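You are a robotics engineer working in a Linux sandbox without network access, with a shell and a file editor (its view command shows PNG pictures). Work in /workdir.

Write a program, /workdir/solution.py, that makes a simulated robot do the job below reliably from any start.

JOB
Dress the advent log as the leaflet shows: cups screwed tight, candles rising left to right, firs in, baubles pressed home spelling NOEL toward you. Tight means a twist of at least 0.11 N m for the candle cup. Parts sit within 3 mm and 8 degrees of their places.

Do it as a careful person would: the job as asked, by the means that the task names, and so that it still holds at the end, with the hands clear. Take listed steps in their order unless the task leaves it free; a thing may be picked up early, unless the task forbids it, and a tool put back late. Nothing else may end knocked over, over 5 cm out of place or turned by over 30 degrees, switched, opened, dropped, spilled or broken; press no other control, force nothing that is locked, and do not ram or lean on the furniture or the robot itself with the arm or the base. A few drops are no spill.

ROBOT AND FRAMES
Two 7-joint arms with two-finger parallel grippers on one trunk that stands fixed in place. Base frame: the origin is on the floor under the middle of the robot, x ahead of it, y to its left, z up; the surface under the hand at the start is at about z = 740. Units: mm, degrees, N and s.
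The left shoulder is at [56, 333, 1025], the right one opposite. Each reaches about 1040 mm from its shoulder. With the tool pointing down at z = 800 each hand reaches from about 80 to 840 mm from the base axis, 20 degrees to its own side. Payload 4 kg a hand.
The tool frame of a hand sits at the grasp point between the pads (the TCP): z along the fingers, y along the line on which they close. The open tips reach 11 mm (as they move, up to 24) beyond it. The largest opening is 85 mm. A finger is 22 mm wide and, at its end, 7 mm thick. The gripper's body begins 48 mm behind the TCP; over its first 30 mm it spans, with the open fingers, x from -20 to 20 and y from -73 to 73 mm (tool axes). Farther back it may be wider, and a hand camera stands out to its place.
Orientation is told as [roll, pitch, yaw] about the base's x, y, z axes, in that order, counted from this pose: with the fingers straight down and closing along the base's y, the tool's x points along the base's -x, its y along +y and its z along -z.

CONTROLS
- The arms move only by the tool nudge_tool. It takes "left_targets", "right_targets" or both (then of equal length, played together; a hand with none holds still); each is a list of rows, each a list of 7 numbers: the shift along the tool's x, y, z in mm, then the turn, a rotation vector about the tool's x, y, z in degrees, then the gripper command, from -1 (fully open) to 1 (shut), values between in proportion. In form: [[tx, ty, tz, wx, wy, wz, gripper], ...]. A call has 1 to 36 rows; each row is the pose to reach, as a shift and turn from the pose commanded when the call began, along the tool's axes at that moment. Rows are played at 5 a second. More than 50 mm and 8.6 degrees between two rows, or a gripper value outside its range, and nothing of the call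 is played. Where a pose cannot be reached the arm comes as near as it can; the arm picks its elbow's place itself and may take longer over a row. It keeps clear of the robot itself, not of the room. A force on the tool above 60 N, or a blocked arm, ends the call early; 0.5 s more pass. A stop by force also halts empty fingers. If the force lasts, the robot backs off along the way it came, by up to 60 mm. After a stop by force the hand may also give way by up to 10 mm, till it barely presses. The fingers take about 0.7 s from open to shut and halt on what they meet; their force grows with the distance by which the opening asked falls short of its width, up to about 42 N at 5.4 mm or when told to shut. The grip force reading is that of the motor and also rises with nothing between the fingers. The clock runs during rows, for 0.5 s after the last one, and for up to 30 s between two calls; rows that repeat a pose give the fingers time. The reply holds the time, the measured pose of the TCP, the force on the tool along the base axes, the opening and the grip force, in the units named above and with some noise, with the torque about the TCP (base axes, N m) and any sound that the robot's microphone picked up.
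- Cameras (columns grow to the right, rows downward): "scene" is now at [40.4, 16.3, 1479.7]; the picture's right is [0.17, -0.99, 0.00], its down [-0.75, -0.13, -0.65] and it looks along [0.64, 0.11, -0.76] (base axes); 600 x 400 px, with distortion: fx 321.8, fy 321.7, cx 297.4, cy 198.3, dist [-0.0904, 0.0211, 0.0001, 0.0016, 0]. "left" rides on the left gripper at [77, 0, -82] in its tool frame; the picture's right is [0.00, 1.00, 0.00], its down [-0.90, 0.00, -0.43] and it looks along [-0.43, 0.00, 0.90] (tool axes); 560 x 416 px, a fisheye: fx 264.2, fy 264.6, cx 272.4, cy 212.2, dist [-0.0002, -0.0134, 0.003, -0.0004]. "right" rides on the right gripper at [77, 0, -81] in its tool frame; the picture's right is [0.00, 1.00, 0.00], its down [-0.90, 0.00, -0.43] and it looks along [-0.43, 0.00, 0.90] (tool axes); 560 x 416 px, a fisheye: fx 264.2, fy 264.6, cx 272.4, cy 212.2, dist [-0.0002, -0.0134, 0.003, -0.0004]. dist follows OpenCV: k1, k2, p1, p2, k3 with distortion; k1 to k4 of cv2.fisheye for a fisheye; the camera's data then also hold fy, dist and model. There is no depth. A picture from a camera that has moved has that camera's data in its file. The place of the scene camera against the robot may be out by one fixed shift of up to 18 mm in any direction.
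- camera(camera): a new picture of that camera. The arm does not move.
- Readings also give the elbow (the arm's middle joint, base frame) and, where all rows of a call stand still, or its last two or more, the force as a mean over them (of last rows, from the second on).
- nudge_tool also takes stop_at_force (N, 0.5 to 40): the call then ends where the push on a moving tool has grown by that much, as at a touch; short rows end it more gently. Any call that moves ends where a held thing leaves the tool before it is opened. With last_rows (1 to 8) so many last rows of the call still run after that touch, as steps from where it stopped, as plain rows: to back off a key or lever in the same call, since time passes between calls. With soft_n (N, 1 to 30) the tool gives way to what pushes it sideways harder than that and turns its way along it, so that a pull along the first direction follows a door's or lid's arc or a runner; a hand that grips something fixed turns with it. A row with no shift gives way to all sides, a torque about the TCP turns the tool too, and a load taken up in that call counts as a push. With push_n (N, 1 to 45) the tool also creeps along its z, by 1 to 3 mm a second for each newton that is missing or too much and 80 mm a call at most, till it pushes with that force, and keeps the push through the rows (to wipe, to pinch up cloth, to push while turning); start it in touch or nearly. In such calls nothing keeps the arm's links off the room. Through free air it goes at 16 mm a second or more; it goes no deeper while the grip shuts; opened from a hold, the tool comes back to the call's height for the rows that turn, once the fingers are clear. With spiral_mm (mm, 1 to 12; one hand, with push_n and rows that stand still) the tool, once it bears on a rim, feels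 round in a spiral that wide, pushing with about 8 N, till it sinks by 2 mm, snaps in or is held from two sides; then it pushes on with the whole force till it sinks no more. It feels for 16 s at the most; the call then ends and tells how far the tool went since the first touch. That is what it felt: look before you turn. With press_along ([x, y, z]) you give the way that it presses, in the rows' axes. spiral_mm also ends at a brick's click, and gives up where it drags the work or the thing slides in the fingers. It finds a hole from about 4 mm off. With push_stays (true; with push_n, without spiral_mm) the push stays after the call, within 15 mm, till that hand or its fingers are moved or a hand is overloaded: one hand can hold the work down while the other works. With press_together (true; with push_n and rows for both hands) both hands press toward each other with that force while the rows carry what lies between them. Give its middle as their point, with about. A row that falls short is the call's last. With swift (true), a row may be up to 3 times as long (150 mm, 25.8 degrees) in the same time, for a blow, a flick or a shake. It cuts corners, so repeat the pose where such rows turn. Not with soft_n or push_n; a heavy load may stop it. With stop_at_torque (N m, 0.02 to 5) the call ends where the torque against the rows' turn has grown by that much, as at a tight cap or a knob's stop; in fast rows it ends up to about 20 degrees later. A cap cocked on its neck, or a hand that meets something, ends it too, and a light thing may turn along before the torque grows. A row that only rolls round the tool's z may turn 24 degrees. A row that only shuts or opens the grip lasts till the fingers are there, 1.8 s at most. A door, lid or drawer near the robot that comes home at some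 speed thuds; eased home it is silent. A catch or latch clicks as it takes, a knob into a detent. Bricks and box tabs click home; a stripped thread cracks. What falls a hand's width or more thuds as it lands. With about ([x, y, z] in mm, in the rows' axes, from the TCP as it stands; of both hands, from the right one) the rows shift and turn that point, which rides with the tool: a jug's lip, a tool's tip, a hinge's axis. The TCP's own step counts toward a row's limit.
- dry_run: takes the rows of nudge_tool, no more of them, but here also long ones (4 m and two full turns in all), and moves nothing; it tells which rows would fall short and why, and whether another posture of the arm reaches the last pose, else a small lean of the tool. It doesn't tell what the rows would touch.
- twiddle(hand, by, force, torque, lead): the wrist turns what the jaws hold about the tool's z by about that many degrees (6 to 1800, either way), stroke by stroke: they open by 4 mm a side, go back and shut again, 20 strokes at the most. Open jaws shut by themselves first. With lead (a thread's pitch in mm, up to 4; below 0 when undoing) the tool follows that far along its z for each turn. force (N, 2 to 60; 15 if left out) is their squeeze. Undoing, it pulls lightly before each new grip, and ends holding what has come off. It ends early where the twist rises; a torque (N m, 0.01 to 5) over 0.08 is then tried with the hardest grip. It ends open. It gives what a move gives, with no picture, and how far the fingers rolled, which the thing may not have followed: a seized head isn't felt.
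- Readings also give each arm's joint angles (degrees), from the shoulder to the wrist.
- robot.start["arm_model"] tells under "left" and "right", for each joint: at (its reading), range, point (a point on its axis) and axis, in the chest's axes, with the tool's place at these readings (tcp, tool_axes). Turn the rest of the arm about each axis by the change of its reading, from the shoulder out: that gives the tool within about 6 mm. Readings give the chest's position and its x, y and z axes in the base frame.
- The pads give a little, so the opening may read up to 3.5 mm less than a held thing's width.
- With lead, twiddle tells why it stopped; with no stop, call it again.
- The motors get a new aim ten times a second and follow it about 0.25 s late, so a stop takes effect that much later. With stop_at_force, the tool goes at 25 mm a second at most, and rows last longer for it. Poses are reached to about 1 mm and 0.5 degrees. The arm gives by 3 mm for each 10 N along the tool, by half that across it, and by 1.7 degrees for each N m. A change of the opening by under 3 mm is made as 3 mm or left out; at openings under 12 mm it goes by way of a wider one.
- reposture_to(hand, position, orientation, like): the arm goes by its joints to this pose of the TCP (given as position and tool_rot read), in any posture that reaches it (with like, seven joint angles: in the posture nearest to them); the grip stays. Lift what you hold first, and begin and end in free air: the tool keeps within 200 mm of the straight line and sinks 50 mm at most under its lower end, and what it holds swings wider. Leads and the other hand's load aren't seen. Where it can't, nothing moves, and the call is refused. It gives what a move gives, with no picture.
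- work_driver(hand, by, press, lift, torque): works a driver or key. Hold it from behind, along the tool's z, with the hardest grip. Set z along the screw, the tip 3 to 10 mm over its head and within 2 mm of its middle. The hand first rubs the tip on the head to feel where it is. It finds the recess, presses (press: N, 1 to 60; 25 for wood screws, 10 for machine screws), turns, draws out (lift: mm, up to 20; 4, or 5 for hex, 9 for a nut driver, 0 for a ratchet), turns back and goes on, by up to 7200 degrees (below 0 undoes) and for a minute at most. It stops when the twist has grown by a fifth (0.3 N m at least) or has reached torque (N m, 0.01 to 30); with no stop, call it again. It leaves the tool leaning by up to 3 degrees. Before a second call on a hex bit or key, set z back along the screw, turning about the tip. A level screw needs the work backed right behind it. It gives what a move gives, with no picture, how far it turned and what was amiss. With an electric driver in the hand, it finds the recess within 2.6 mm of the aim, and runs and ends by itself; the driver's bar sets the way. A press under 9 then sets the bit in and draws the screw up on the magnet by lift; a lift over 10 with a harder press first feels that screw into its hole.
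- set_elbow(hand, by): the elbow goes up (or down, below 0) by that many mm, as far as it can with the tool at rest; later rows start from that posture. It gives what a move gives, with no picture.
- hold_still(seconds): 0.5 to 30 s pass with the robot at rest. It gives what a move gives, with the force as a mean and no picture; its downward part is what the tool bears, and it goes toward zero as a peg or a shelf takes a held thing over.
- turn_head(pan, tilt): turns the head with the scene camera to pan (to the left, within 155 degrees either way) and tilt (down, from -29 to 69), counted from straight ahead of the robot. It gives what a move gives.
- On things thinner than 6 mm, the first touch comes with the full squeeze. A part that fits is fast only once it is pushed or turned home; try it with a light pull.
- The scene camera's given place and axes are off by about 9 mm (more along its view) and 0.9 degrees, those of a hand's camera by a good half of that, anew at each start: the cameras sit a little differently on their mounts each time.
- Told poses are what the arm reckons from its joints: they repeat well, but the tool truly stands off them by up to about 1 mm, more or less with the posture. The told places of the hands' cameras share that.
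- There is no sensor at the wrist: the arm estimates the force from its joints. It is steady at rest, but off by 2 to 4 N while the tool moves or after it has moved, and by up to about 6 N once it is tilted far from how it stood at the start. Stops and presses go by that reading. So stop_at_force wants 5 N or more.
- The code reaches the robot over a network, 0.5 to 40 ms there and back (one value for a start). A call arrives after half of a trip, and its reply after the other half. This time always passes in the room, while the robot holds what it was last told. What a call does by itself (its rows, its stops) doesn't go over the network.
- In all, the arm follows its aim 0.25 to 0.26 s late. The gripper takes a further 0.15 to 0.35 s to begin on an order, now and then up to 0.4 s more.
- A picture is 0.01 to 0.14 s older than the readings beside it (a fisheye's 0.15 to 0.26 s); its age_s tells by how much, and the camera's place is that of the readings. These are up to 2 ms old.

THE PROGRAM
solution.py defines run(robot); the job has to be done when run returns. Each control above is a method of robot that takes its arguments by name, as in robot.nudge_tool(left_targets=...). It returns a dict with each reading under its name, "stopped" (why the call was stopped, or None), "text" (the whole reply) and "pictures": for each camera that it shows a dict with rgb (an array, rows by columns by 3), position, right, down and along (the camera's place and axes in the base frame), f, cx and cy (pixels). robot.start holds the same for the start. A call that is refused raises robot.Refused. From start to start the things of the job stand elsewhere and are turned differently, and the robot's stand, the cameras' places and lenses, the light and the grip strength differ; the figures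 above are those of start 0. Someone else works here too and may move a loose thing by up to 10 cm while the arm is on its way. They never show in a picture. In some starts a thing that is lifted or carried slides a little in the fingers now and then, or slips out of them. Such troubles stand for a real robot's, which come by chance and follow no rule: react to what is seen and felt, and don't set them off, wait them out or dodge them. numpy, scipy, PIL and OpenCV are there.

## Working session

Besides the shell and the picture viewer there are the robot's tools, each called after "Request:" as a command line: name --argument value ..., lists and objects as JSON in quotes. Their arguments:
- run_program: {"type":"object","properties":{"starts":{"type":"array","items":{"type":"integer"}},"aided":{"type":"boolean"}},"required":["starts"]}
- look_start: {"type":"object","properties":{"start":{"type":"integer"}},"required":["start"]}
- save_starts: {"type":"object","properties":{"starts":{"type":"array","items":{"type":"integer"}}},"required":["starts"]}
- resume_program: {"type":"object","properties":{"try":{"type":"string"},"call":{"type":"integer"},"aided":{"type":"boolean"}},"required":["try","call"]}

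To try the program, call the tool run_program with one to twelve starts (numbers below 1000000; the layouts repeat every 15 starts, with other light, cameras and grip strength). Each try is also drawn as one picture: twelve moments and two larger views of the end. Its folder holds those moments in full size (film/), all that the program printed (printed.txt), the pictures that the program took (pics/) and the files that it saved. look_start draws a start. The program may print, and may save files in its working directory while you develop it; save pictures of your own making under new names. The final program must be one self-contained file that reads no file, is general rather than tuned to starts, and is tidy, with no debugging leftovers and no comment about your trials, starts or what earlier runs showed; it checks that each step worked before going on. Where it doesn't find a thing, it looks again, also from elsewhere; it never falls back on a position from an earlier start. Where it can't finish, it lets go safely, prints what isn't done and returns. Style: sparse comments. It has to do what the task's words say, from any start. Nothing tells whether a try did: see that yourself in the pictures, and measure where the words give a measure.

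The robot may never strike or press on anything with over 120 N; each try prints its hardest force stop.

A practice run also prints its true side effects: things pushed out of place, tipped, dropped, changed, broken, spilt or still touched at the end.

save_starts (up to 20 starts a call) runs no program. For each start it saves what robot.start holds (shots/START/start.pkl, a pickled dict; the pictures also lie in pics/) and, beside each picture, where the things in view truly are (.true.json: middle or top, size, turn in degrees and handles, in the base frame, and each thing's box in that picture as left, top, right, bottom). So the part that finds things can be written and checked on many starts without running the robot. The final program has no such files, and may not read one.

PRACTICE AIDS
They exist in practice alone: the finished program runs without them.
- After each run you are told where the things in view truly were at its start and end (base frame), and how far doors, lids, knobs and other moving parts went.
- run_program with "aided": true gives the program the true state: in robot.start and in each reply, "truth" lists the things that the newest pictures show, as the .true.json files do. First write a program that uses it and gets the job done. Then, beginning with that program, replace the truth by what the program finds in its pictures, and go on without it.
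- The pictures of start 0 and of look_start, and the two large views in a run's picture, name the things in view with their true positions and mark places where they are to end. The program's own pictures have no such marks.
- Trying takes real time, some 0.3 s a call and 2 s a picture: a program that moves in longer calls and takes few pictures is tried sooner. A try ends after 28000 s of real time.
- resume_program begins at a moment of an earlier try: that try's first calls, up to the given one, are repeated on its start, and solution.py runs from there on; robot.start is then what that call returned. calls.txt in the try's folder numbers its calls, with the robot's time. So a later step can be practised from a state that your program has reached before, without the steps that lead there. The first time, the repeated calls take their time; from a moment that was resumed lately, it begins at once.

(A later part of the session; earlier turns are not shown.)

```bash
cd /workdir/dev && cat p5_things.py
```

```text
# ---------------------------------------------------------------- parts

def turned(*profile):
    """Convex pieces of a solid of revolution, from its (height, radius) pairs."""
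    ring = heading(np.arange(0.0, 360.0, 15.0))
    return [np.vstack([ring * r + UP * z for z, r in pair]) for pair in zip(profile, profile[1:])]


def slab(bottom, low_width, top, top_width):
    return np.array([(x, side * width / 2, z) for x in (-2, 2) for side in (-1, 1)
                     for z, width in ((bottom, low_width), (top, top_width))], float)


def stance(axis, front):
    front = unit(front - (front @ axis) * axis)
    return np.column_stack([front, np.cross(axis, front), axis])


# Strokes of the letters and numerals, as (mm to the right, mm up from their middle).
GLYPHS = {
    'N': [[(-6.4, -9.5), (-6.4, 9.7)], [(-9, 9.7), (-4.9, 9.7), (6.2, -9), (6.5, 9.7)], [(4, 9.7), (9, 9.7)]],
    'O': [[(7.8 * np.cos(a), 9.7 * np.sin(a)) for a in np.linspace(0, 2 * np.pi, 17)]],
    'E': [[(6.3, 4), (6.3, 7.2), (-8, 7.2)], [(-4.1, 7.2), (-4.1, -13.5), (7, -13.5), (8, -7)],
          [(-4.1, -2.5), (3.7, -2.5)], [(3.7, 1), (3.7, -6)]],
    'L': [[(-8, 9.7), (-0.5, 9.7)], [(-4.2, 9.7), (-4.2, -10), (6.5, -10), (8, -4)]],
    '1': [[(-4.5, 6), (0.5, 8.5), (0.5, -9)], [(-4, -9), (4.5, -9)]],
    '2': [[(-5, 5), (-2.5, 8.5), (2, 8.5), (3.7, 4.5), (2, 0), (-5, -8), (5, -8)]],
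    '3': [[(-4.5, 6.5), (-1, 8.8), (2.7, 6.5), (2, 2.5), (-1, 1), (3.3, -1.5), (3.8, -5.5), (0, -9), (-5, -7.5)]],
    '4': [[(2, -9.5), (2, 8.5), (-6, -4), (6, -4)]],
}


class Thing:
    """A part. Its own origin is at its foot, its z runs up along it and its x out of its front."""
    name, tint, pieces, length, width, opening = '', '', (), 0.0, 0.0, 0.0
    best_seen = 35.0
    LEGIBLE = 0.45

    def __init__(self, foot, R=None):
        self.foot, self.R = np.array(foot, float), turn([0, 0, 180]) if R is None else R
        self.match = self.cover = 0.0
        self.holder = None

    @property
    def axis(self):
        return self.R[:, 2]

    @property
    def front(self):
        return self.R[:, 0]

    @property
    def tilt(self):
        return angle_between(self.axis, UP)

    @property
    def middle(self):
        return self.point(self.length / 2)

    def point(self, height):
        return self.foot + height * self.axis

    def solids(self):
        return [self.foot + piece @ self.R.T for piece in self.pieces]

    def bulk(self):
        return self.solids()

    def body(self):
        return np.vstack(self.bulk())

    def sink(self, depth):
        """Leaves so much of the foot out of the outline as is hidden in a hole."""
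        return self

    def copy(self):
        return copy.copy(self)

    def rotate(self, rotation, pivot):
        self.foot, self.R = pivot + rotation @ (self.foot - pivot), rotation @ self.R

    def evidence(self, view):
        """Pixels that speak for the part, and those that speak against it."""
        own = view.tint(self.tint)
        return own, (1 - own) * np.maximum(view.tint('table'), view.tint('wood') * (view.light > -0.33))

    def fit(self, views, shifts=(20, 20, 0), turns=(0, 0, 0), axes=np.eye(3), pivot=None, hidden=(), blurs=(3, 1.2)):
        """Moves the part till its outline lies on the pictures; shifts and turns tell how far it may be off."""
        foot, R = self.foot, self.R
        pivot = foot if pivot is None else pivot
        spread = vec(*shifts, *turns)
        free = np.flatnonzero(spread)
        windows = [w for w in (Window(view, self, hidden) for view in views) if w.shape]
        state = np.zeros(6)

        def misses(values, blur):
            self.foot, self.R = foot, R
            self.rotate(turn(axes @ values[3:]), pivot)
            self.foot = self.foot + axes @ values[:3]
            return np.concatenate([w.misses(self, blur) for w in windows] + [values[free] / spread[free]])

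        for blur in blurs if len(free) else ():
            now = misses(state, blur)
            for _ in range(6):
                probes = np.diag([0.6] * 3 + [1.5] * 3)[free]
                slope = np.array([misses(state + d, blur) - misses(state - d, blur) for d in probes])
                step = np.linalg.lstsq(slope.T / 2, -now, rcond=None)[0] @ probes
                tries = [(misses(state + share * step, blur), share) for share in (0.5, 1, 2)]
                then, share = min(tries, key=lambda t: t[0] @ t[0])
                if then @ then > 0.997 * (now @ now):
                    break
                now, state = then, state + share * step
        misses(state, 1)
        right, wrong, area = np.sum([w.tally(self) for w in windows] + [np.zeros(3)], 0)
        self.match, self.cover = right / (right + wrong + 1e-6), right / (area + 1e-6)
        return self

    def find_again(self, views, hidden):
        """Measures the part where it rests; False if it is not there."""
        return self.fit(views, (12, 12, 0), hidden=hidden).match > 0.8 and self.cover > 0.4

    def refit(self, views, p, R, hidden):
        """Measures the part between the pads of a tool, which let it slide and swing only in their plane."""
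        return self.fit(views, (5, 0.4, 5), (1, 8, 1), R, p, hidden)

    def read_front(self, views):
        """Turns the part's front to where its letter or numeral is seen; returns how well that matched."""
        height, glyph = self.label()
        spins, rises = np.meshgrid(np.arange(-180.0, 180.0), np.arange(-13.0, 13.1, 0.5))
        radius = self.girth(height + rises)
        points = self.foot + (heading(spins) * radius[..., None] + (height + rises)[..., None] * UP) @ self.R.T
        normals = unit(points - self.hub(height + rises))
        near = slice(180 - 42, 180 + 43)
        flat = np.dstack([radius * np.sin(np.radians(spins)), rises])[:, near]
        line = np.vstack([np.linspace(a, b, 25) for stroke in GLYPHS[glyph] for a, b in zip(stroke, stroke[1:])])
        wanted = np.array([np.exp(-(norm(flat[:, :, None] - line - (0, rise)).min(-1) / 1.3) ** 2).ravel()
                           for rise in np.arange(-3, 3.1, 0.75)])
        scores = np.zeros(360)
        for view in views:
            ink = view.at(self.ink(view), points)
            weight = np.clip(3 * np.sum(normals * unit(view.origin - points), -1) - 0.9, 0, 1)
            for i in range(360):
                w, seen = (np.roll(image, 180 - i, 1)[:, near].ravel() for image in (weight, ink))
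                if w.mean() > 0.45:
                    a, b = wanted - (wanted @ w)[:, None] / w.sum(), seen - seen @ w / w.sum()
                    scores[i] = max(scores[i], *(a @ (w * b) / np.sqrt(a ** 2 @ w * ((b * b + 0.003) @ w))))
        if scores.max() > self.LEGIBLE:
            self.R = self.R @ turn([0, 0, scores.argmax() - 180])
        return scores.max()


class Window:
    """The piece of a picture around a part."""

    def __init__(self, view, thing, hidden):
        pixels = view.project(thing.body())
        self.view = view
        self.low = np.clip(pixels.min(0) - 18, 0, view.size).astype(int)
        high = np.clip(pixels.max(0) + 18, 0, view.size).astype(int)
        self.shape = tuple(high - self.low)[::-1] if (high - self.low).min() > 20 else None
        if self.shape:
            shown = 1 - cv2.dilate(self.draw(hidden), np.ones((3, 3)))
            self.own, self.bare = (e[self.low[1]:high[1], self.low[0]:high[0]] * shown for e in thing.evidence(view))

    def draw(self, solids):
        return self.view.draw(solids, self.low, self.shape, 4)

    def misses(self, thing, blur):
        mask = self.draw(thing.solids())
        return 2 * cv2.GaussianBlur(mask * self.bare - (1 - mask) * self.own, (0, 0), blur).ravel()

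    def tally(self, thing):
        mask = self.draw(thing.solids())
        ring = cv2.dilate(mask, np.ones((13, 13))) - mask
        return (mask * self.own).sum(), (mask * self.bare + ring * self.own).sum(), mask.sum()


class Group(Thing):
    """Several parts of one colour that stand fixed to each other."""

    def __init__(self, origin, members):
        super().__init__(origin, np.eye(3))
        self.tint = members[0].tint
        self.pieces = [solid - origin for member in members for solid in member.solids()]


class Cup(Thing):
    name, tint, length, width, opening = 'cup', 'brass', 28.0, 30.0, 46.0
    best_seen = 45.0
    pieces = turned((0, 15), (28, 15))

    def grips(self):
        return [(self.point(27.5), tool(yaw)) for yaw in by_nearness(-30)]

    def evidence(self, view):
        own = np.maximum(view.tint('brass'), view.tint('wood') * (view.light < -0.36))
        return own, (1 - own) * super().evidence(view)[1]


class Candle(Thing):
    name, tint, width, opening = 'candle', 'red', 22.0, 40.0
    LENGTHS = (62.0, 77.0, 92.0, 107.0)

    def __init__(self, foot, R=None, length=62.0, sunk=0.0):
        super().__init__(foot, R)
        self.length = length
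        self.sink(sunk)

    def sink(self, depth):
        self.pieces = turned(*[(z, 11) for z in np.linspace(depth, self.length - 12, 4)], (self.length - 6, 2))
        return self

    def grips(self):
        return [(self.point(self.length - 15), tool(azimuth(self.front) + 180 + aside, lean))
                for lean in (22, 28, 15) for aside in (0, 10, -10, 20, -20)]

    def label(self):
        return self.length - 31.5, str(self.LENGTHS.index(self.length) + 1)

    def girth(self, heights):
        return np.full_like(heights, 11)

    def hub(self, heights):
        return self.point(heights[..., None])

    def ink(self, view):
        return np.clip(np.exp(view.logs[..., 1]), 0, 0.8)


class Fir(Thing):
    name, tint, length, width, opening = 'fir', 'green', 92.0, 4.0, 24.0
    best_seen = 0.0
    crown = [slab(11.5, 48, 34, 23), slab(34, 34.5, 57.5, 16.5), slab(57.5, 21.5, 91, 0.5)]
    pieces = crown + [slab(0, 30, 12, 30)]

    def sink(self, depth):
        self.pieces = self.crown if depth else Fir.pieces
        return self

    def grips(self):
        return [(self.point(72), tool(azimuth(self.front) + side)) for side in (90, -90)]


class Bauble(Thing):
    name, tint, length, width, opening = 'bauble', 'brass', 67.0, 45.0, 58.0
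    RADIUS, STEM, LYING = 22.5, 44.5, 62.0
    COLOURS = {'N': 'red', 'O': 'champagne', 'E': 'blue', 'L': 'copper'}
    pieces = turned((0, 2.0), (14, 2.5)) + turned((14, 7.3), (23, 7.3))
    ball = np.vstack(turned(*[(44.5 - 22.5 * np.cos(a), 22.5 * np.sin(a)) for a in np.linspace(0, np.pi, 11)]))

    def __init__(self, centre, letter, R=None):
        super().__init__(centre, R)
        self.letter, self.foot = letter, self.foot - self.STEM * self.axis

    @property
    def middle(self):
        return self.point(self.STEM)

    def bulk(self):
        return self.solids() + [self.sphere()]

    def sink(self, depth):
        self.pieces = Bauble.pieces[1:] if depth else Bauble.pieces
        return self

    def grips(self):
        poses = [tool(azimuth(self.front) + 180 + aside, lean) for lean in (22, 16) for aside in (0, 8, -8, 16, -16)]
        return [(self.middle - 7 * R[:, 2], R) for R in poses]

    def sphere(self):
        return self.foot + self.ball @ self.R.T

    def label(self):
        return self.STEM + 4.5, self.letter

    def girth(self, heights):
        return np.sqrt(self.RADIUS ** 2 - (heights - self.STEM) ** 2)

    def hub(self, heights):
        return self.middle

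    def ink(self, view):
        return view.tint('red') if self.letter == 'O' else np.clip(np.exp(view.logs.min(-1)), 0, 0.9)

    def circle(self, view, search=7.0):
        """The ball's middle by its outline in one picture, and the share of the outline that shows."""
        centre = self.middle
        a, b = across(unit(centre - view.origin))
        distance = norm(centre - view.origin)
        radius = (self.RADIUS - 0.5) * distance / np.sqrt(distance ** 2 - self.RADIUS ** 2)
        around = heading(np.arange(0.0, 360.0, 5.0))[:, :2]
        steps = np.arange(-2 * search - 3, 2 * search + 3, 0.25)
        points = centre + (radius + steps)[:, None, None] * (around @ np.array([a, b]))
        colours = np.dstack([view.at(image, points) for image in (view.light, 2.5 * view.warm, 2.5 * view.yellow)])
        edge = np.tanh(norm(ndimage.gaussian_filter1d(colours, 1.5 * distance / 150, 0, order=1)) * distance / 6)
        shifts = np.arange(-search, search + 0.1, 0.5)
        tries = np.array(list(itertools.product(shifts, shifts, np.arange(-1.5, 1.6, 0.5))))
        basis = np.column_stack([around, np.ones(len(around))])
        rim, columns = tries @ basis.T, np.arange(len(around))
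        rows = np.round((rim - steps[0]) / 0.25).astype(int)
        outside = edge[np.minimum(rows + 10, len(steps) - 1), columns]
        best = (edge[rows, columns] - 0.4 * outside).mean(1).argmax()
        near = np.clip(rows[best] + np.arange(-5, 6)[:, None], 0, len(steps) - 1)
        weight = edge[near, columns] ** 3 + 1e-6
        found, strength = np.average(steps[near], 0, weight), edge[near, columns].max(0)
        fit = least_squares(lambda x: (basis @ x - found) * strength, tries[best], loss='soft_l1', f_scale=0.25).x
        seen = centre + fit[0] * a + fit[1] * b
        share = np.mean((abs(basis @ fit - found) < 0.6) & (strength > 0.35))
        return view.origin + (seen - view.origin) * radius / (radius + fit[2]), share

    def fit_ball(self, views, spread=(20, 20, 0.3), axes=np.eye(3)):
        rows, shares = [axes.T / vec(*spread)[:, None]], []
        targets = [rows[0] @ self.middle]
        for view in views:
            centre, share = self.circle(view)
            shares.append(share)
            if share > 0.35:
                along, scale = unit(centre - view.origin), norm(centre - view.origin) / 150
                rows.append(np.array([*across(along), along / 6 / scale]) * share / (0.5 * scale))
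                targets.append(rows[-1] @ centre)
        self.foot = np.linalg.lstsq(np.vstack(rows), np.concatenate(targets), rcond=None)[0] - self.STEM * self.axis
        self.roundness = max(shares)
        return self

    def likeness(self, view):
        """How well a picture shows a mirror ball of this letter's colour here, from 0 to 1."""
        centre, share = self.circle(view)
        a, b = across(unit(centre - view.origin))
        disc = np.array([centre + u * a + v * b for u in range(-18, 19, 3) for v in range(-18, 19, 3)
                         if np.hypot(u, v) < 19])
        colour = view.at(view.tint(self.COLOURS[self.letter]), disc).mean()
        glitter = view.at(view.light, disc).std()
        return share * min(colour / 0.5, 1) * min(glitter / 0.12, 1)

    def fit_pin(self, views, hidden=()):
        return self.fit(views, (0, 0, 0), (15, 15, 0), self.R, self.middle, [self.sphere(), *hidden], (2, 1))

    def find_again(self, views, hidden):
        if self.fit_ball(views).roundness < 0.6 or self.likeness(views[0]) < 0.5:
            return False
        if not self.holder:
            self.fit_pin(views, hidden)
            if abs(self.tilt - self.LYING) < 7:
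                self.rotate(turn(unit(np.cross(UP, self.axis)) * (self.LYING - self.tilt)), self.middle)
        return True

    def refit(self, views, p, R, hidden):
        return self.fit_ball(views, (5, 0.4, 5), R).fit_pin(views, hidden)

    def find_pin(self, views):
        """Tries the ways in which a bauble can lie, and keeps the one that the pictures bear out."""
        centre, best = self.middle, (-np.inf, None)
        for tilt, yaw in itertools.product((self.LYING, 82, 102), range(0, 360, 6)):
            R = turn([0, 0, yaw]) @ turn([0, -tilt, 0]) @ turn([0, 0, -90])
            points = centre - np.linspace(25, 43, 7)[:, None] * R[:, 2]
            score = 0.0
            for view in views:
                clear = norm(np.cross(unit(points - view.origin), centre - view.origin)) > self.RADIUS + 1
                own, bare = (view.at(e, points) for e in self.evidence(view))
                score += (clear * (own - 0.7 * bare)).sum() / norm(centre - view.origin)
            best = max(best, (score, R), key=lambda b: b[0])
        self.rotate(best[1] @ self.R.T, centre)
        return self.fit_pin(views)
```

```bash
cd /workdir/dev && cat p6_table.py p7_hand.py
```

```text
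# ---------------------------------------------------------------- the table

def cell_of(points):
    cells = np.round((np.asarray(points)[..., :2] - GRID[0, 0]) / CELL).astype(int)
    cells = np.clip(cells, 0, np.array(GRID.shape[:2]) - 1)
    return cells[..., 0], cells[..., 1]


def footprint(solid):
    mask = np.zeros(GRID.shape[:2], np.uint8)
    corners = np.round((solid[:, 1::-1] - GRID[0, 0, ::-1]) / CELL * 16).astype(np.int32)
    return cv2.fillConvexPoly(mask, cv2.convexHull(corners), 1, cv2.LINE_8, 4) > 0


def room_around(blocked):
    return ndimage.distance_transform_edt(~blocked) * CELL


def facing(board):
    return turn([0, 0, board.yaw - 90])


class Table:
    """What stands where, as last seen."""
    FAR_EDGE = 800.0

    def __init__(self):
        self.log = self.pick_rack = self.candle_rack = None
        self.things, self.fitted = [], {}
        self.clutter = np.zeros(GRID.shape[:2], bool)

    @property
    def boards(self):
        return [board for board in (self.log, self.pick_rack, self.candle_rack) if board]

    def floor(self):
        heights = np.full(GRID.shape[:2], TABLE)
        for board in self.boards:
            heights[board.clearance(GRID) < 0] = board.top
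        return heights

    def heights(self, skip=()):
        heights = np.maximum(self.floor(), TABLE + 18 * self.clutter)
        for thing in self.everything(skip):
            for solid in thing.bulk():
                heights = np.maximum(heights, footprint(solid) * solid[:, 2].max())
        return heights

    def everything(self, skip=()):
        return [thing for thing in self.things + list(self.fitted.values()) if thing not in skip]

    def solids(self, skip=()):
        return [solid for thing in self.everything(skip) for solid in thing.bulk()]

    def loose(self, kind):
        return [thing for thing in self.things if isinstance(thing, kind)]

    def forget(self, thing):
        self.things = [other for other in self.things if other is not thing]
        self.fitted = {place: other for place, other in self.fitted.items() if other is not thing}

    def move_board(self, board, pose):
        """Takes a new pose for a board and for what it holds."""
        spin, old = turn([0, 0, pose[2] - board.yaw]), at_height(board.pose, 0)
        for thing in self.everything():
            if thing.holder == board.name:
                thing.rotate(spin, old)
                thing.foot = thing.foot + at_height(pose, 0) - old
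        board.pose = vec(*pose)

    def track(self, board, view, spot=None):
        """Follows a board into a close picture; returns how far it had moved, or None if it does not show."""
        seen = type(board)(*board.pose)
        if not seen.snap([view], 8.0, spot):
            return None
        moved = norm(seen.place(board.marks) - board.place(board.marks)).min()
        self.move_board(board, seen.pose)
        return moved

    def find_boards(self, views):
        found = []
        for kind, old in zip((Log, PickRack, CandleRack), (self.log, self.pick_rack, self.candle_rack)):
            board = kind.find(views, [b for b in found if b])
            if board and old:
                if kind is Log:
                    board.pose[2] += 180 * round((old.yaw - board.yaw) / 180)
                    board.snap(views)
                if kind is not Log or norm((board.pose - old.pose) * (1, 1, 2)) > 6:
                    self.move_board(old, board.pose)
            found.append(old or board)
        self.log, self.pick_rack, self.candle_rack = found

    def read(self, views):
        """Takes stock of all that the pictures show."""
        self.find_boards(views)
        self.things = []
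        if self.candle_rack:
            self.things += self.racked_candles(views)
        if self.pick_rack:
            self.things += self.racked_firs(views)
        for letter in 'NOEL':
            if ('bauble', 'NOEL'.index(letter)) not in self.fitted:
                self.things += self.find_bauble(views, letter)
        self.things += self.find_cups(views)
        self.find_clutter(views)

    def peaks(self, view, image, lift, radius, least):
        """Places on the table and the boards where a colour fills a disc, the best first."""
        points = level(0)
        points[..., 2] = self.floor() + lift
        seen = view.at(image * view.unobstructed() * view.without(self.solids(), 3), points)
        seen = cv2.GaussianBlur(seen, (0, 0), radius / CELL / 1.5) * (GRID[..., 0] < self.FAR_EDGE + 40)
        tops = (seen >= ndimage.maximum_filter(seen, 9)) & (seen > least)
        return points[tops][np.argsort(-seen[tops])][:12]

    def find_cups(self, views):
        cups = []
        for view in views:
            for point in self.peaks(view, view.tint('brass'), 17, 12, 0.4):
                cup = Cup(point - 17 * UP).fit([view], hidden=self.solids())
                if cup.match > 0.72 and cup.cover > 0.65:
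                    cups.append((norm(cup.foot - view.origin) / cup.match, cup))
        kept = []
        for _, cup in sorted(cups, key=lambda pair: pair[0]):
            if all(norm(cup.middle - other.middle) > 27 for other in kept):
                kept.append(cup)
        return kept

    def find_bauble(self, views, letter):
        rack, found = self.pick_rack, []
        for view in views:
            spots = self.peaks(view, view.tint(Bauble.COLOURS[letter]), Bauble.RADIUS, 15, 0.3)
            guesses = [Bauble(spot, letter) for spot in spots]
            for hole in rack.holes if rack else ():
                guesses.append(Bauble(rack.place(hole, rack.top - 14 + Bauble.STEM), letter, facing(rack)))
                guesses[-1].holder = rack.name
            for ball in guesses:
                ball.fit_ball([view])
                in_place = not ball.holder or norm((rack.place(rack.holes) - ball.foot)[:, :2]).min() < 7
                score = ball.likeness(view) * in_place
                if score > 0.55:
                    found.append((score + 0.1 * bool(ball.holder) - norm(ball.middle - view.origin) / 2000, ball))
        if not found:
            return []
        ball = max(found, key=lambda pair: pair[0])[1]
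        return [ball if ball.holder else ball.find_pin(views)]

    def racked_firs(self, views):
        rack, firs = self.pick_rack, []
        for slot in rack.slots:
            fir = Fir(rack.place(slot, rack.top - 12), facing(rack)).sink(12)
            fir.holder = rack.name
            if fir.fit(views, (4, 4, 0)).match > 0.6 and fir.cover > 0.3:
                firs.append(fir)
        return firs

    def racked_candles(self, views):
        """Finds which length of candle stands in which hole of the rack."""
        rack = self.candle_rack

        def candles(lengths):
            return [Candle(rack.place(hole, rack.top - 12), facing(rack), length, 12)
                    for hole, length in zip(rack.holes, lengths) if length]

        def misfit(lengths):
            masks = (w.draw([s for candle in candles(lengths) for s in candle.solids()]) for w in windows)
            return sum((m * (w.bare + 0.2 * (1 - w.own)) + (1 - m) * w.own).sum() for m, w in zip(masks, windows))

        lengths = [Candle.LENGTHS[-1]] * 4
        whole = Group(rack.place((0, 0)), candles(lengths))
        near = [s for thing in self.fitted.values() for s in thing.bulk()]
        windows = [w for w in (Window(view, whole, near) for view in views) if w.shape]
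        for _ in range(3):
            for i in range(4):
                lengths[i] = min((0,) + Candle.LENGTHS, key=lambda x: misfit(lengths[:i] + [x] + lengths[i + 1:]))
            if any(lengths):
                spin = 4 * (np.count_nonzero(lengths) > 1)
                group = Group(rack.place((0, 0)), candles(lengths)).fit(views, (8, 8, 0), (0, 0, spin), hidden=near)
                rack.pose = vec(*group.foot[:2], rack.yaw + azimuth(group.front))
        found = candles(lengths)
        for candle in found:
            candle.holder = rack.name
        return found

    def find_clutter(self, views):
        """Marks what is neither bare table nor a known thing, the floor beside the table included."""
        known = self.solids() + [solid for board in self.boards for solid in board.solids()]
        bare, other, seen = np.zeros((3, *GRID.shape[:2]), bool)
        for view in views:
            free = view.unobstructed()
            shown, table = view.at(free * view.without(known, 9), level(TABLE + 4)) > 0.5, view.tint('table')
            is_table = view.at(table, level(TABLE + 4)) > 0.7
            bare, other = bare | (shown & is_table), other | (shown & ~is_table)
            seen |= view.at(free, level(TABLE)) > 0.5
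        self.clutter = ndimage.binary_opening((other & ~bare) | ~seen, np.ones((2, 2)))

    def free_spot(self, near, side, room, avoid=False, skip=()):
        blocked = (self.heights(skip) > TABLE) | avoid | (GRID[..., 0] > 700) | (side * GRID[..., 1] > 520)
        space = room_around(blocked)
        cost = norm(GRID - near[:2]) + 12 * np.maximum(room - space, 0) + 2 * np.maximum(40 - side * GRID[..., 1], 0)
        best = np.unravel_index(cost.argmin(), cost.shape)
        if space[best] < 0.6 * room:
            raise Trouble('there is no free place on the table')
        return at_height(GRID[best], TABLE)

    def log_route(self, goal):
        """Poses that lead the log to face the robot near the goal, and keep it off the racks and the other kit."""
        log = self.log
        fixed = self.clutter & (log.clearance(GRID) > 15)
        fixed |= GRID[..., 0] > max(self.FAR_EDGE - 20, np.vstack(log.solids())[:, 0].max() + 14)
        for board in self.boards[1:]:
            fixed |= board.clearance(GRID) < 0
        movable = np.zeros_like(fixed)
        for thing in self.things:
            movable |= footprint(thing.body()) & (not thing.holder)
        xs, ys = log.pose[0] + 12 * np.arange(-30, 8), log.pose[1] + 12 * np.arange(-18, 19)
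        yaws = np.arange(-180.0, 180.0, 7.5)
        centres = np.stack(np.meshgrid(xs, ys, indexing='ij'), -1)
        outline = [(x, y) for x in np.linspace(-180, 180, 25) for y in np.linspace(-57, 57, 5)]
        spaces = room_around(fixed), room_around(movable)
        cells = [cell_of(centres[:, :, None] + Log(0, 0, yaw).place(outline)[:, :2]) for yaw in yaws]
        hard, soft = (np.stack([space[c].min(-1) for c in cells], -1) for space in spaces)
        toll = 1 + np.maximum(28 - hard, 0) ** 2 / 20 + 1.5 * (soft < 22) + 10 * (abs(wrap(2 * yaws)) < 1)
        start = (30, 18, int(np.round((wrap(log.yaw) + 180) / 7.5)) % len(yaws))
        allowed = hard >= min(10, hard[start])
        front = int(np.flatnonzero(yaws == -90)[0])
        finish = norm((centres - goal) * (1, 0.7)) ** 2 / 60 + 8 * (soft[..., front] < 40)
        finish += np.maximum(45 - hard[..., front], 0)
        moves = [(np.array(m), norm(vec(*m) * (1, 1, 1.5))) for m in itertools.product((-1, 0, 1), repeat=3) if any(m)]
        queue, before = [(0.0, start, None)], {}
        while queue:
            cost, node, parent = heapq.heappop(queue)
            if node in before:
                continue
            before[node] = parent
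            if node == ():
                break
            if node[2] == front:
                heapq.heappush(queue, (cost + finish[node[:2]], (), node))
            for (i, j, k), length in moves:
                step = (node[0] + i, node[1] + j, (node[2] + k) % len(yaws))
                if 0 <= step[0] < len(xs) and 0 <= step[1] < len(ys) and allowed[step] and step not in before:
                    heapq.heappush(queue, (cost + 0.3 * length * toll[step], step, node))
        if () not in before:
            raise Trouble('there is no room to turn the log')
        route, node = [], before[()]
        while node is not None:
            route.insert(0, (xs[node[0]], ys[node[1]], yaws[node[2]]))
            node = before[node]
        route = np.array([log.pose] * 2 + route[1:] + route[-1:])
        route[:, 2] = np.unwrap(route[:, 2], period=360)
        return ndimage.uniform_filter1d(route, 3, 0, mode='nearest')


# ---------------------------------------------------------------- hands

CAMERA = vec(77, 0, -82)


def gripper(gap):
    """Points on the outside of the fingers, the gripper's body and the camera, in the tool's frame."""
    tip, half = tip_reach(gap), gap / 2
    points = [(x, side * (half + y), tip - up)
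              for up, thick in ((0, 7), (9, 8.5), (18, 10), (28, 12), (37, 14), (44, 23), (51, 32))
              for side in (-1, 1) for x in (-11, 0, 11) for y in (0, thick / 2, thick)]
    wide = 63 + gap / 8.5
    points += [(x, y, z) for z, deep in ((-48, 20), (-78, 30)) for x in (-deep, 0, deep)
               for y in np.linspace(-wide, wide, 13)]
    points += list(itertools.product((40, 55, 77, 100), (-24, -8, 8, 24), (-105, -85, -64)))
    ring = heading(np.arange(0.0, 360.0, 20.0))
    return np.vstack([points, ring * 45 - 90 * UP, ring * 62 - 165 * UP])


class Hand(Arm):
    def __init__(self, link, name, table):
        super().__init__(link, name)
        self.table, self.mount, self.sightings = table, np.zeros(6), []
        self.held = self.hold = None
        self.watching = False

    def look(self):
        return View(self.link.call('camera', camera=self.name)['pictures'][self.name], self.mount)

    def points(self, p, R, gap):
        local = gripper(gap)
        if self.held:
            here, facing = self.pose()
            local = np.vstack([local, (self.carried().body() - here) @ facing])
        return p + local @ R.T

    def headroom(self, p, R, gap, heights):
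        points = p + gripper(gap) @ R.T
        return (points[:, 2] - heights[cell_of(points)]).min()

    def go(self, p, R, rest=2):
        """Travels to a pose, high enough to clear all that is near the way."""
        a = self.aim[0]
        way = np.linspace(a, p, 12)[:, None, None, :2]
        near = norm(GRID - way).min(0) < 140
        top = self.table.heights()[near].max(initial=TABLE) if self.table.things else TABLE + 115
        hang = -min(self.points(np.zeros(3), facing, self.opening)[:, 2].min() for facing in (self.aim[1], R))
        self.travel(p, R, top + hang + 22, rest)

    def park(self):
        self.opening, self.watching = MAX_GAP, False
        p, R = vec(370, self.side * 380, 1090), tool(-self.side * 22, 27)
        if self.off(p, R) > 8 or self.gap < 80:
            self.go(p, R)

    def leaned(self, p, R, pivot, most):
        """The pose, tipped about a point toward the shoulder as far as it takes to reach it; None if that is too far."""
        axis = unit(np.cross(UP, self.shoulder - pivot))
        for angle in np.arange(0, most + 0.1, min(4.0, max(most / 3, 1))):
            tip = turn(axis * angle)
            if self.reaches(pivot + tip @ (p - pivot), tip @ R):
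                return pivot + tip @ (p - pivot), tip @ R
        return None

    def gaze(self, target, yaw, lean, distance):
        """The pose from which the camera has a point in the middle of its picture, as far as the arm allows."""
        R = tool(yaw, lean)
        return self.leaned(target - R @ (vec(-0.38, 0, 0.925) * distance + CAMERA), R, target, 36)

    def peer(self, target, yaw, lean, distance):
        """Takes a picture of a point, as nearly from the asked side as the arm and the room allow."""
        heights = ndimage.maximum_filter(self.table.heights(), 7)
        self.opening = MAX_GAP
        for farther, aside in itertools.product((0, 35, 70, 120), (0, -15, 15, -35, 35)):
            pose = self.gaze(target, yaw + aside, lean, distance + farther)
            if pose and self.headroom(*pose, MAX_GAP, heights) > 15:
                self.go(*pose)
                return self.look()
        raise Trouble(f'the {self.name} hand cannot look at {np.round(target)}')

    def watch(self, other):
        """Goes to where the camera sees the other hand's part from the side; False if there is no such place."""
        thing, (p, R) = other.carried(), other.pose()
        target, heights = thing.point(10), self.table.heights()
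        working = np.vstack([other.balls(p - drop * UP, R, other.gap + 10) for drop in (-30, 0, 30)])
        grown, best = ndimage.maximum_filter(heights, 7), (np.inf, None)
        for distance, yaw in itertools.product((250, 280, 310, 350), range(-100, 101, 10)):
            pose = self.gaze(target, yaw, 32, distance)
            if pose and self.headroom(*pose, MAX_GAP, grown) > 15 and apart(self.balls(*pose, MAX_GAP), working) > 12:
                sight = np.linspace(pose[0] + pose[1] @ CAMERA, target, 30)[:-3]
                blocked = (sight[:, 2] < grown[cell_of(sight)]).any()
                blocked |= apart(np.column_stack([sight, np.zeros(len(sight))]), working[:len(working) // 3]) < 5
                aside = angle_between(at_height(target - sight[0], 0), R[:, 1])
                cost = distance + 200 * blocked + 2 * abs(min(aside, 180 - aside) - thing.best_seen)
                best = min(best, (cost, pose), key=lambda pair: pair[0])
        if best[1] is not None:
            self.opening = MAX_GAP
            self.go(*best[1])
        return best[1] is not None

    def calibrate(self, angles):
        log = self.table.log
        middle = log.place((0, 0))
        ahead = azimuth(middle - self.shoulder)
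        views = [self.peer(middle, ahead + self.side * aside, lean, distance) for aside, lean, distance in angles]
        sightings = self.sightings + [(Log.find(views, near=log.pose) or Log(*log.pose), views)]
        self.mount, self.sightings = calibrate(sightings), sightings
        self.table.move_board(log, sightings[-1][0].pose)

    def lower(self, p, R=None, force=9.0):
        """Comes down to a pose, and stops at a touch on the way."""
        if not self.move(p, R, step=5.0, stop_at_force=force):
            raise Trouble(f'the {self.name} hand met something on its way down')

    def squeeze(self, width):
        self.opening = 0.0
        self.play([self.aim], rest=0)
        self.play([self.aim], rest=1)
        if not width - 4 < self.gap < width + 2.5 or self.gap < 1.5:
            raise Trouble(f'the {self.name} fingers closed to {self.gap:.0f} mm instead of {width:.0f} mm')

    def grasp(self, thing, p, R):
        """Grips a part at a pose below the hand; the pads draw it to their middle and square it."""
        self.lower(p, R)
        self.settle(p, R, 0.8)
        self.squeeze(thing.width)
        p, R = self.pose()
        pads = R[:, 1]
        if isinstance(thing, Fir):
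            thing.rotate(turn_onto(thing.front * np.sign(thing.front @ pads), pads), p)
        elif not isinstance(thing, Bauble):
            thing.rotate(turn_onto(thing.axis, thing.axis - (thing.axis @ pads) * pads), p)
        grasped = thing.middle if isinstance(thing, Bauble) else thing.point((p - thing.foot) @ thing.axis)
        thing.foot = thing.foot - ((grasped - p) @ pads) * pads
        self.table.forget(thing)
        thing.holder = None
        self.attach(thing.sink(0))

    def check_grip(self):
        if not self.held.width - 4 < self.gap < self.held.width + 2.5 or self.gap < 1.5:
            raise Trouble(f'the {self.held.name} has left the fingers')

    def attach(self, thing):
        p, R = self.pose()
        self.held, self.hold = thing, ((thing.foot - p) @ R, R.T @ thing.R)

    def carried(self):
        p, R = self.pose()
        self.held.foot, self.held.R = p + R @ self.hold[0], R @ self.hold[1]
        return self.held

    def placing(self, foot, R):
        """The tool's pose that brings the held part to a foot and an orientation."""
        facing = R @ self.hold[1].T
        return foot - facing @ self.hold[0], facing

    def upright(self, yaw):
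        """The held part's orientation when it stands upright with the tool at that yaw."""
        facing = turn_onto(tool(0) @ self.hold[1][:, 2], UP) @ tool(0)
        return turn([0, 0, yaw - yaw_of(facing)]) @ facing @ self.hold[1]

    def let_go(self, play=9.0, rise=50.0):
        self.open_to(min(self.gap + play, MAX_GAP))
        self.held = None
        p, R = self.aim
        self.move(self.within_reach(p + rise * unit(UP - R[:, 2]), R), step=14.0, rest=2)

    def press(self, force):
        """Pushes straight down; True if something was heard to snap."""
        self.play([self.aim], rest=5, push_n=force, press_along=(-UP @ self.aim[1]).tolist())
        return 'snap' in self.link.state['text']
```

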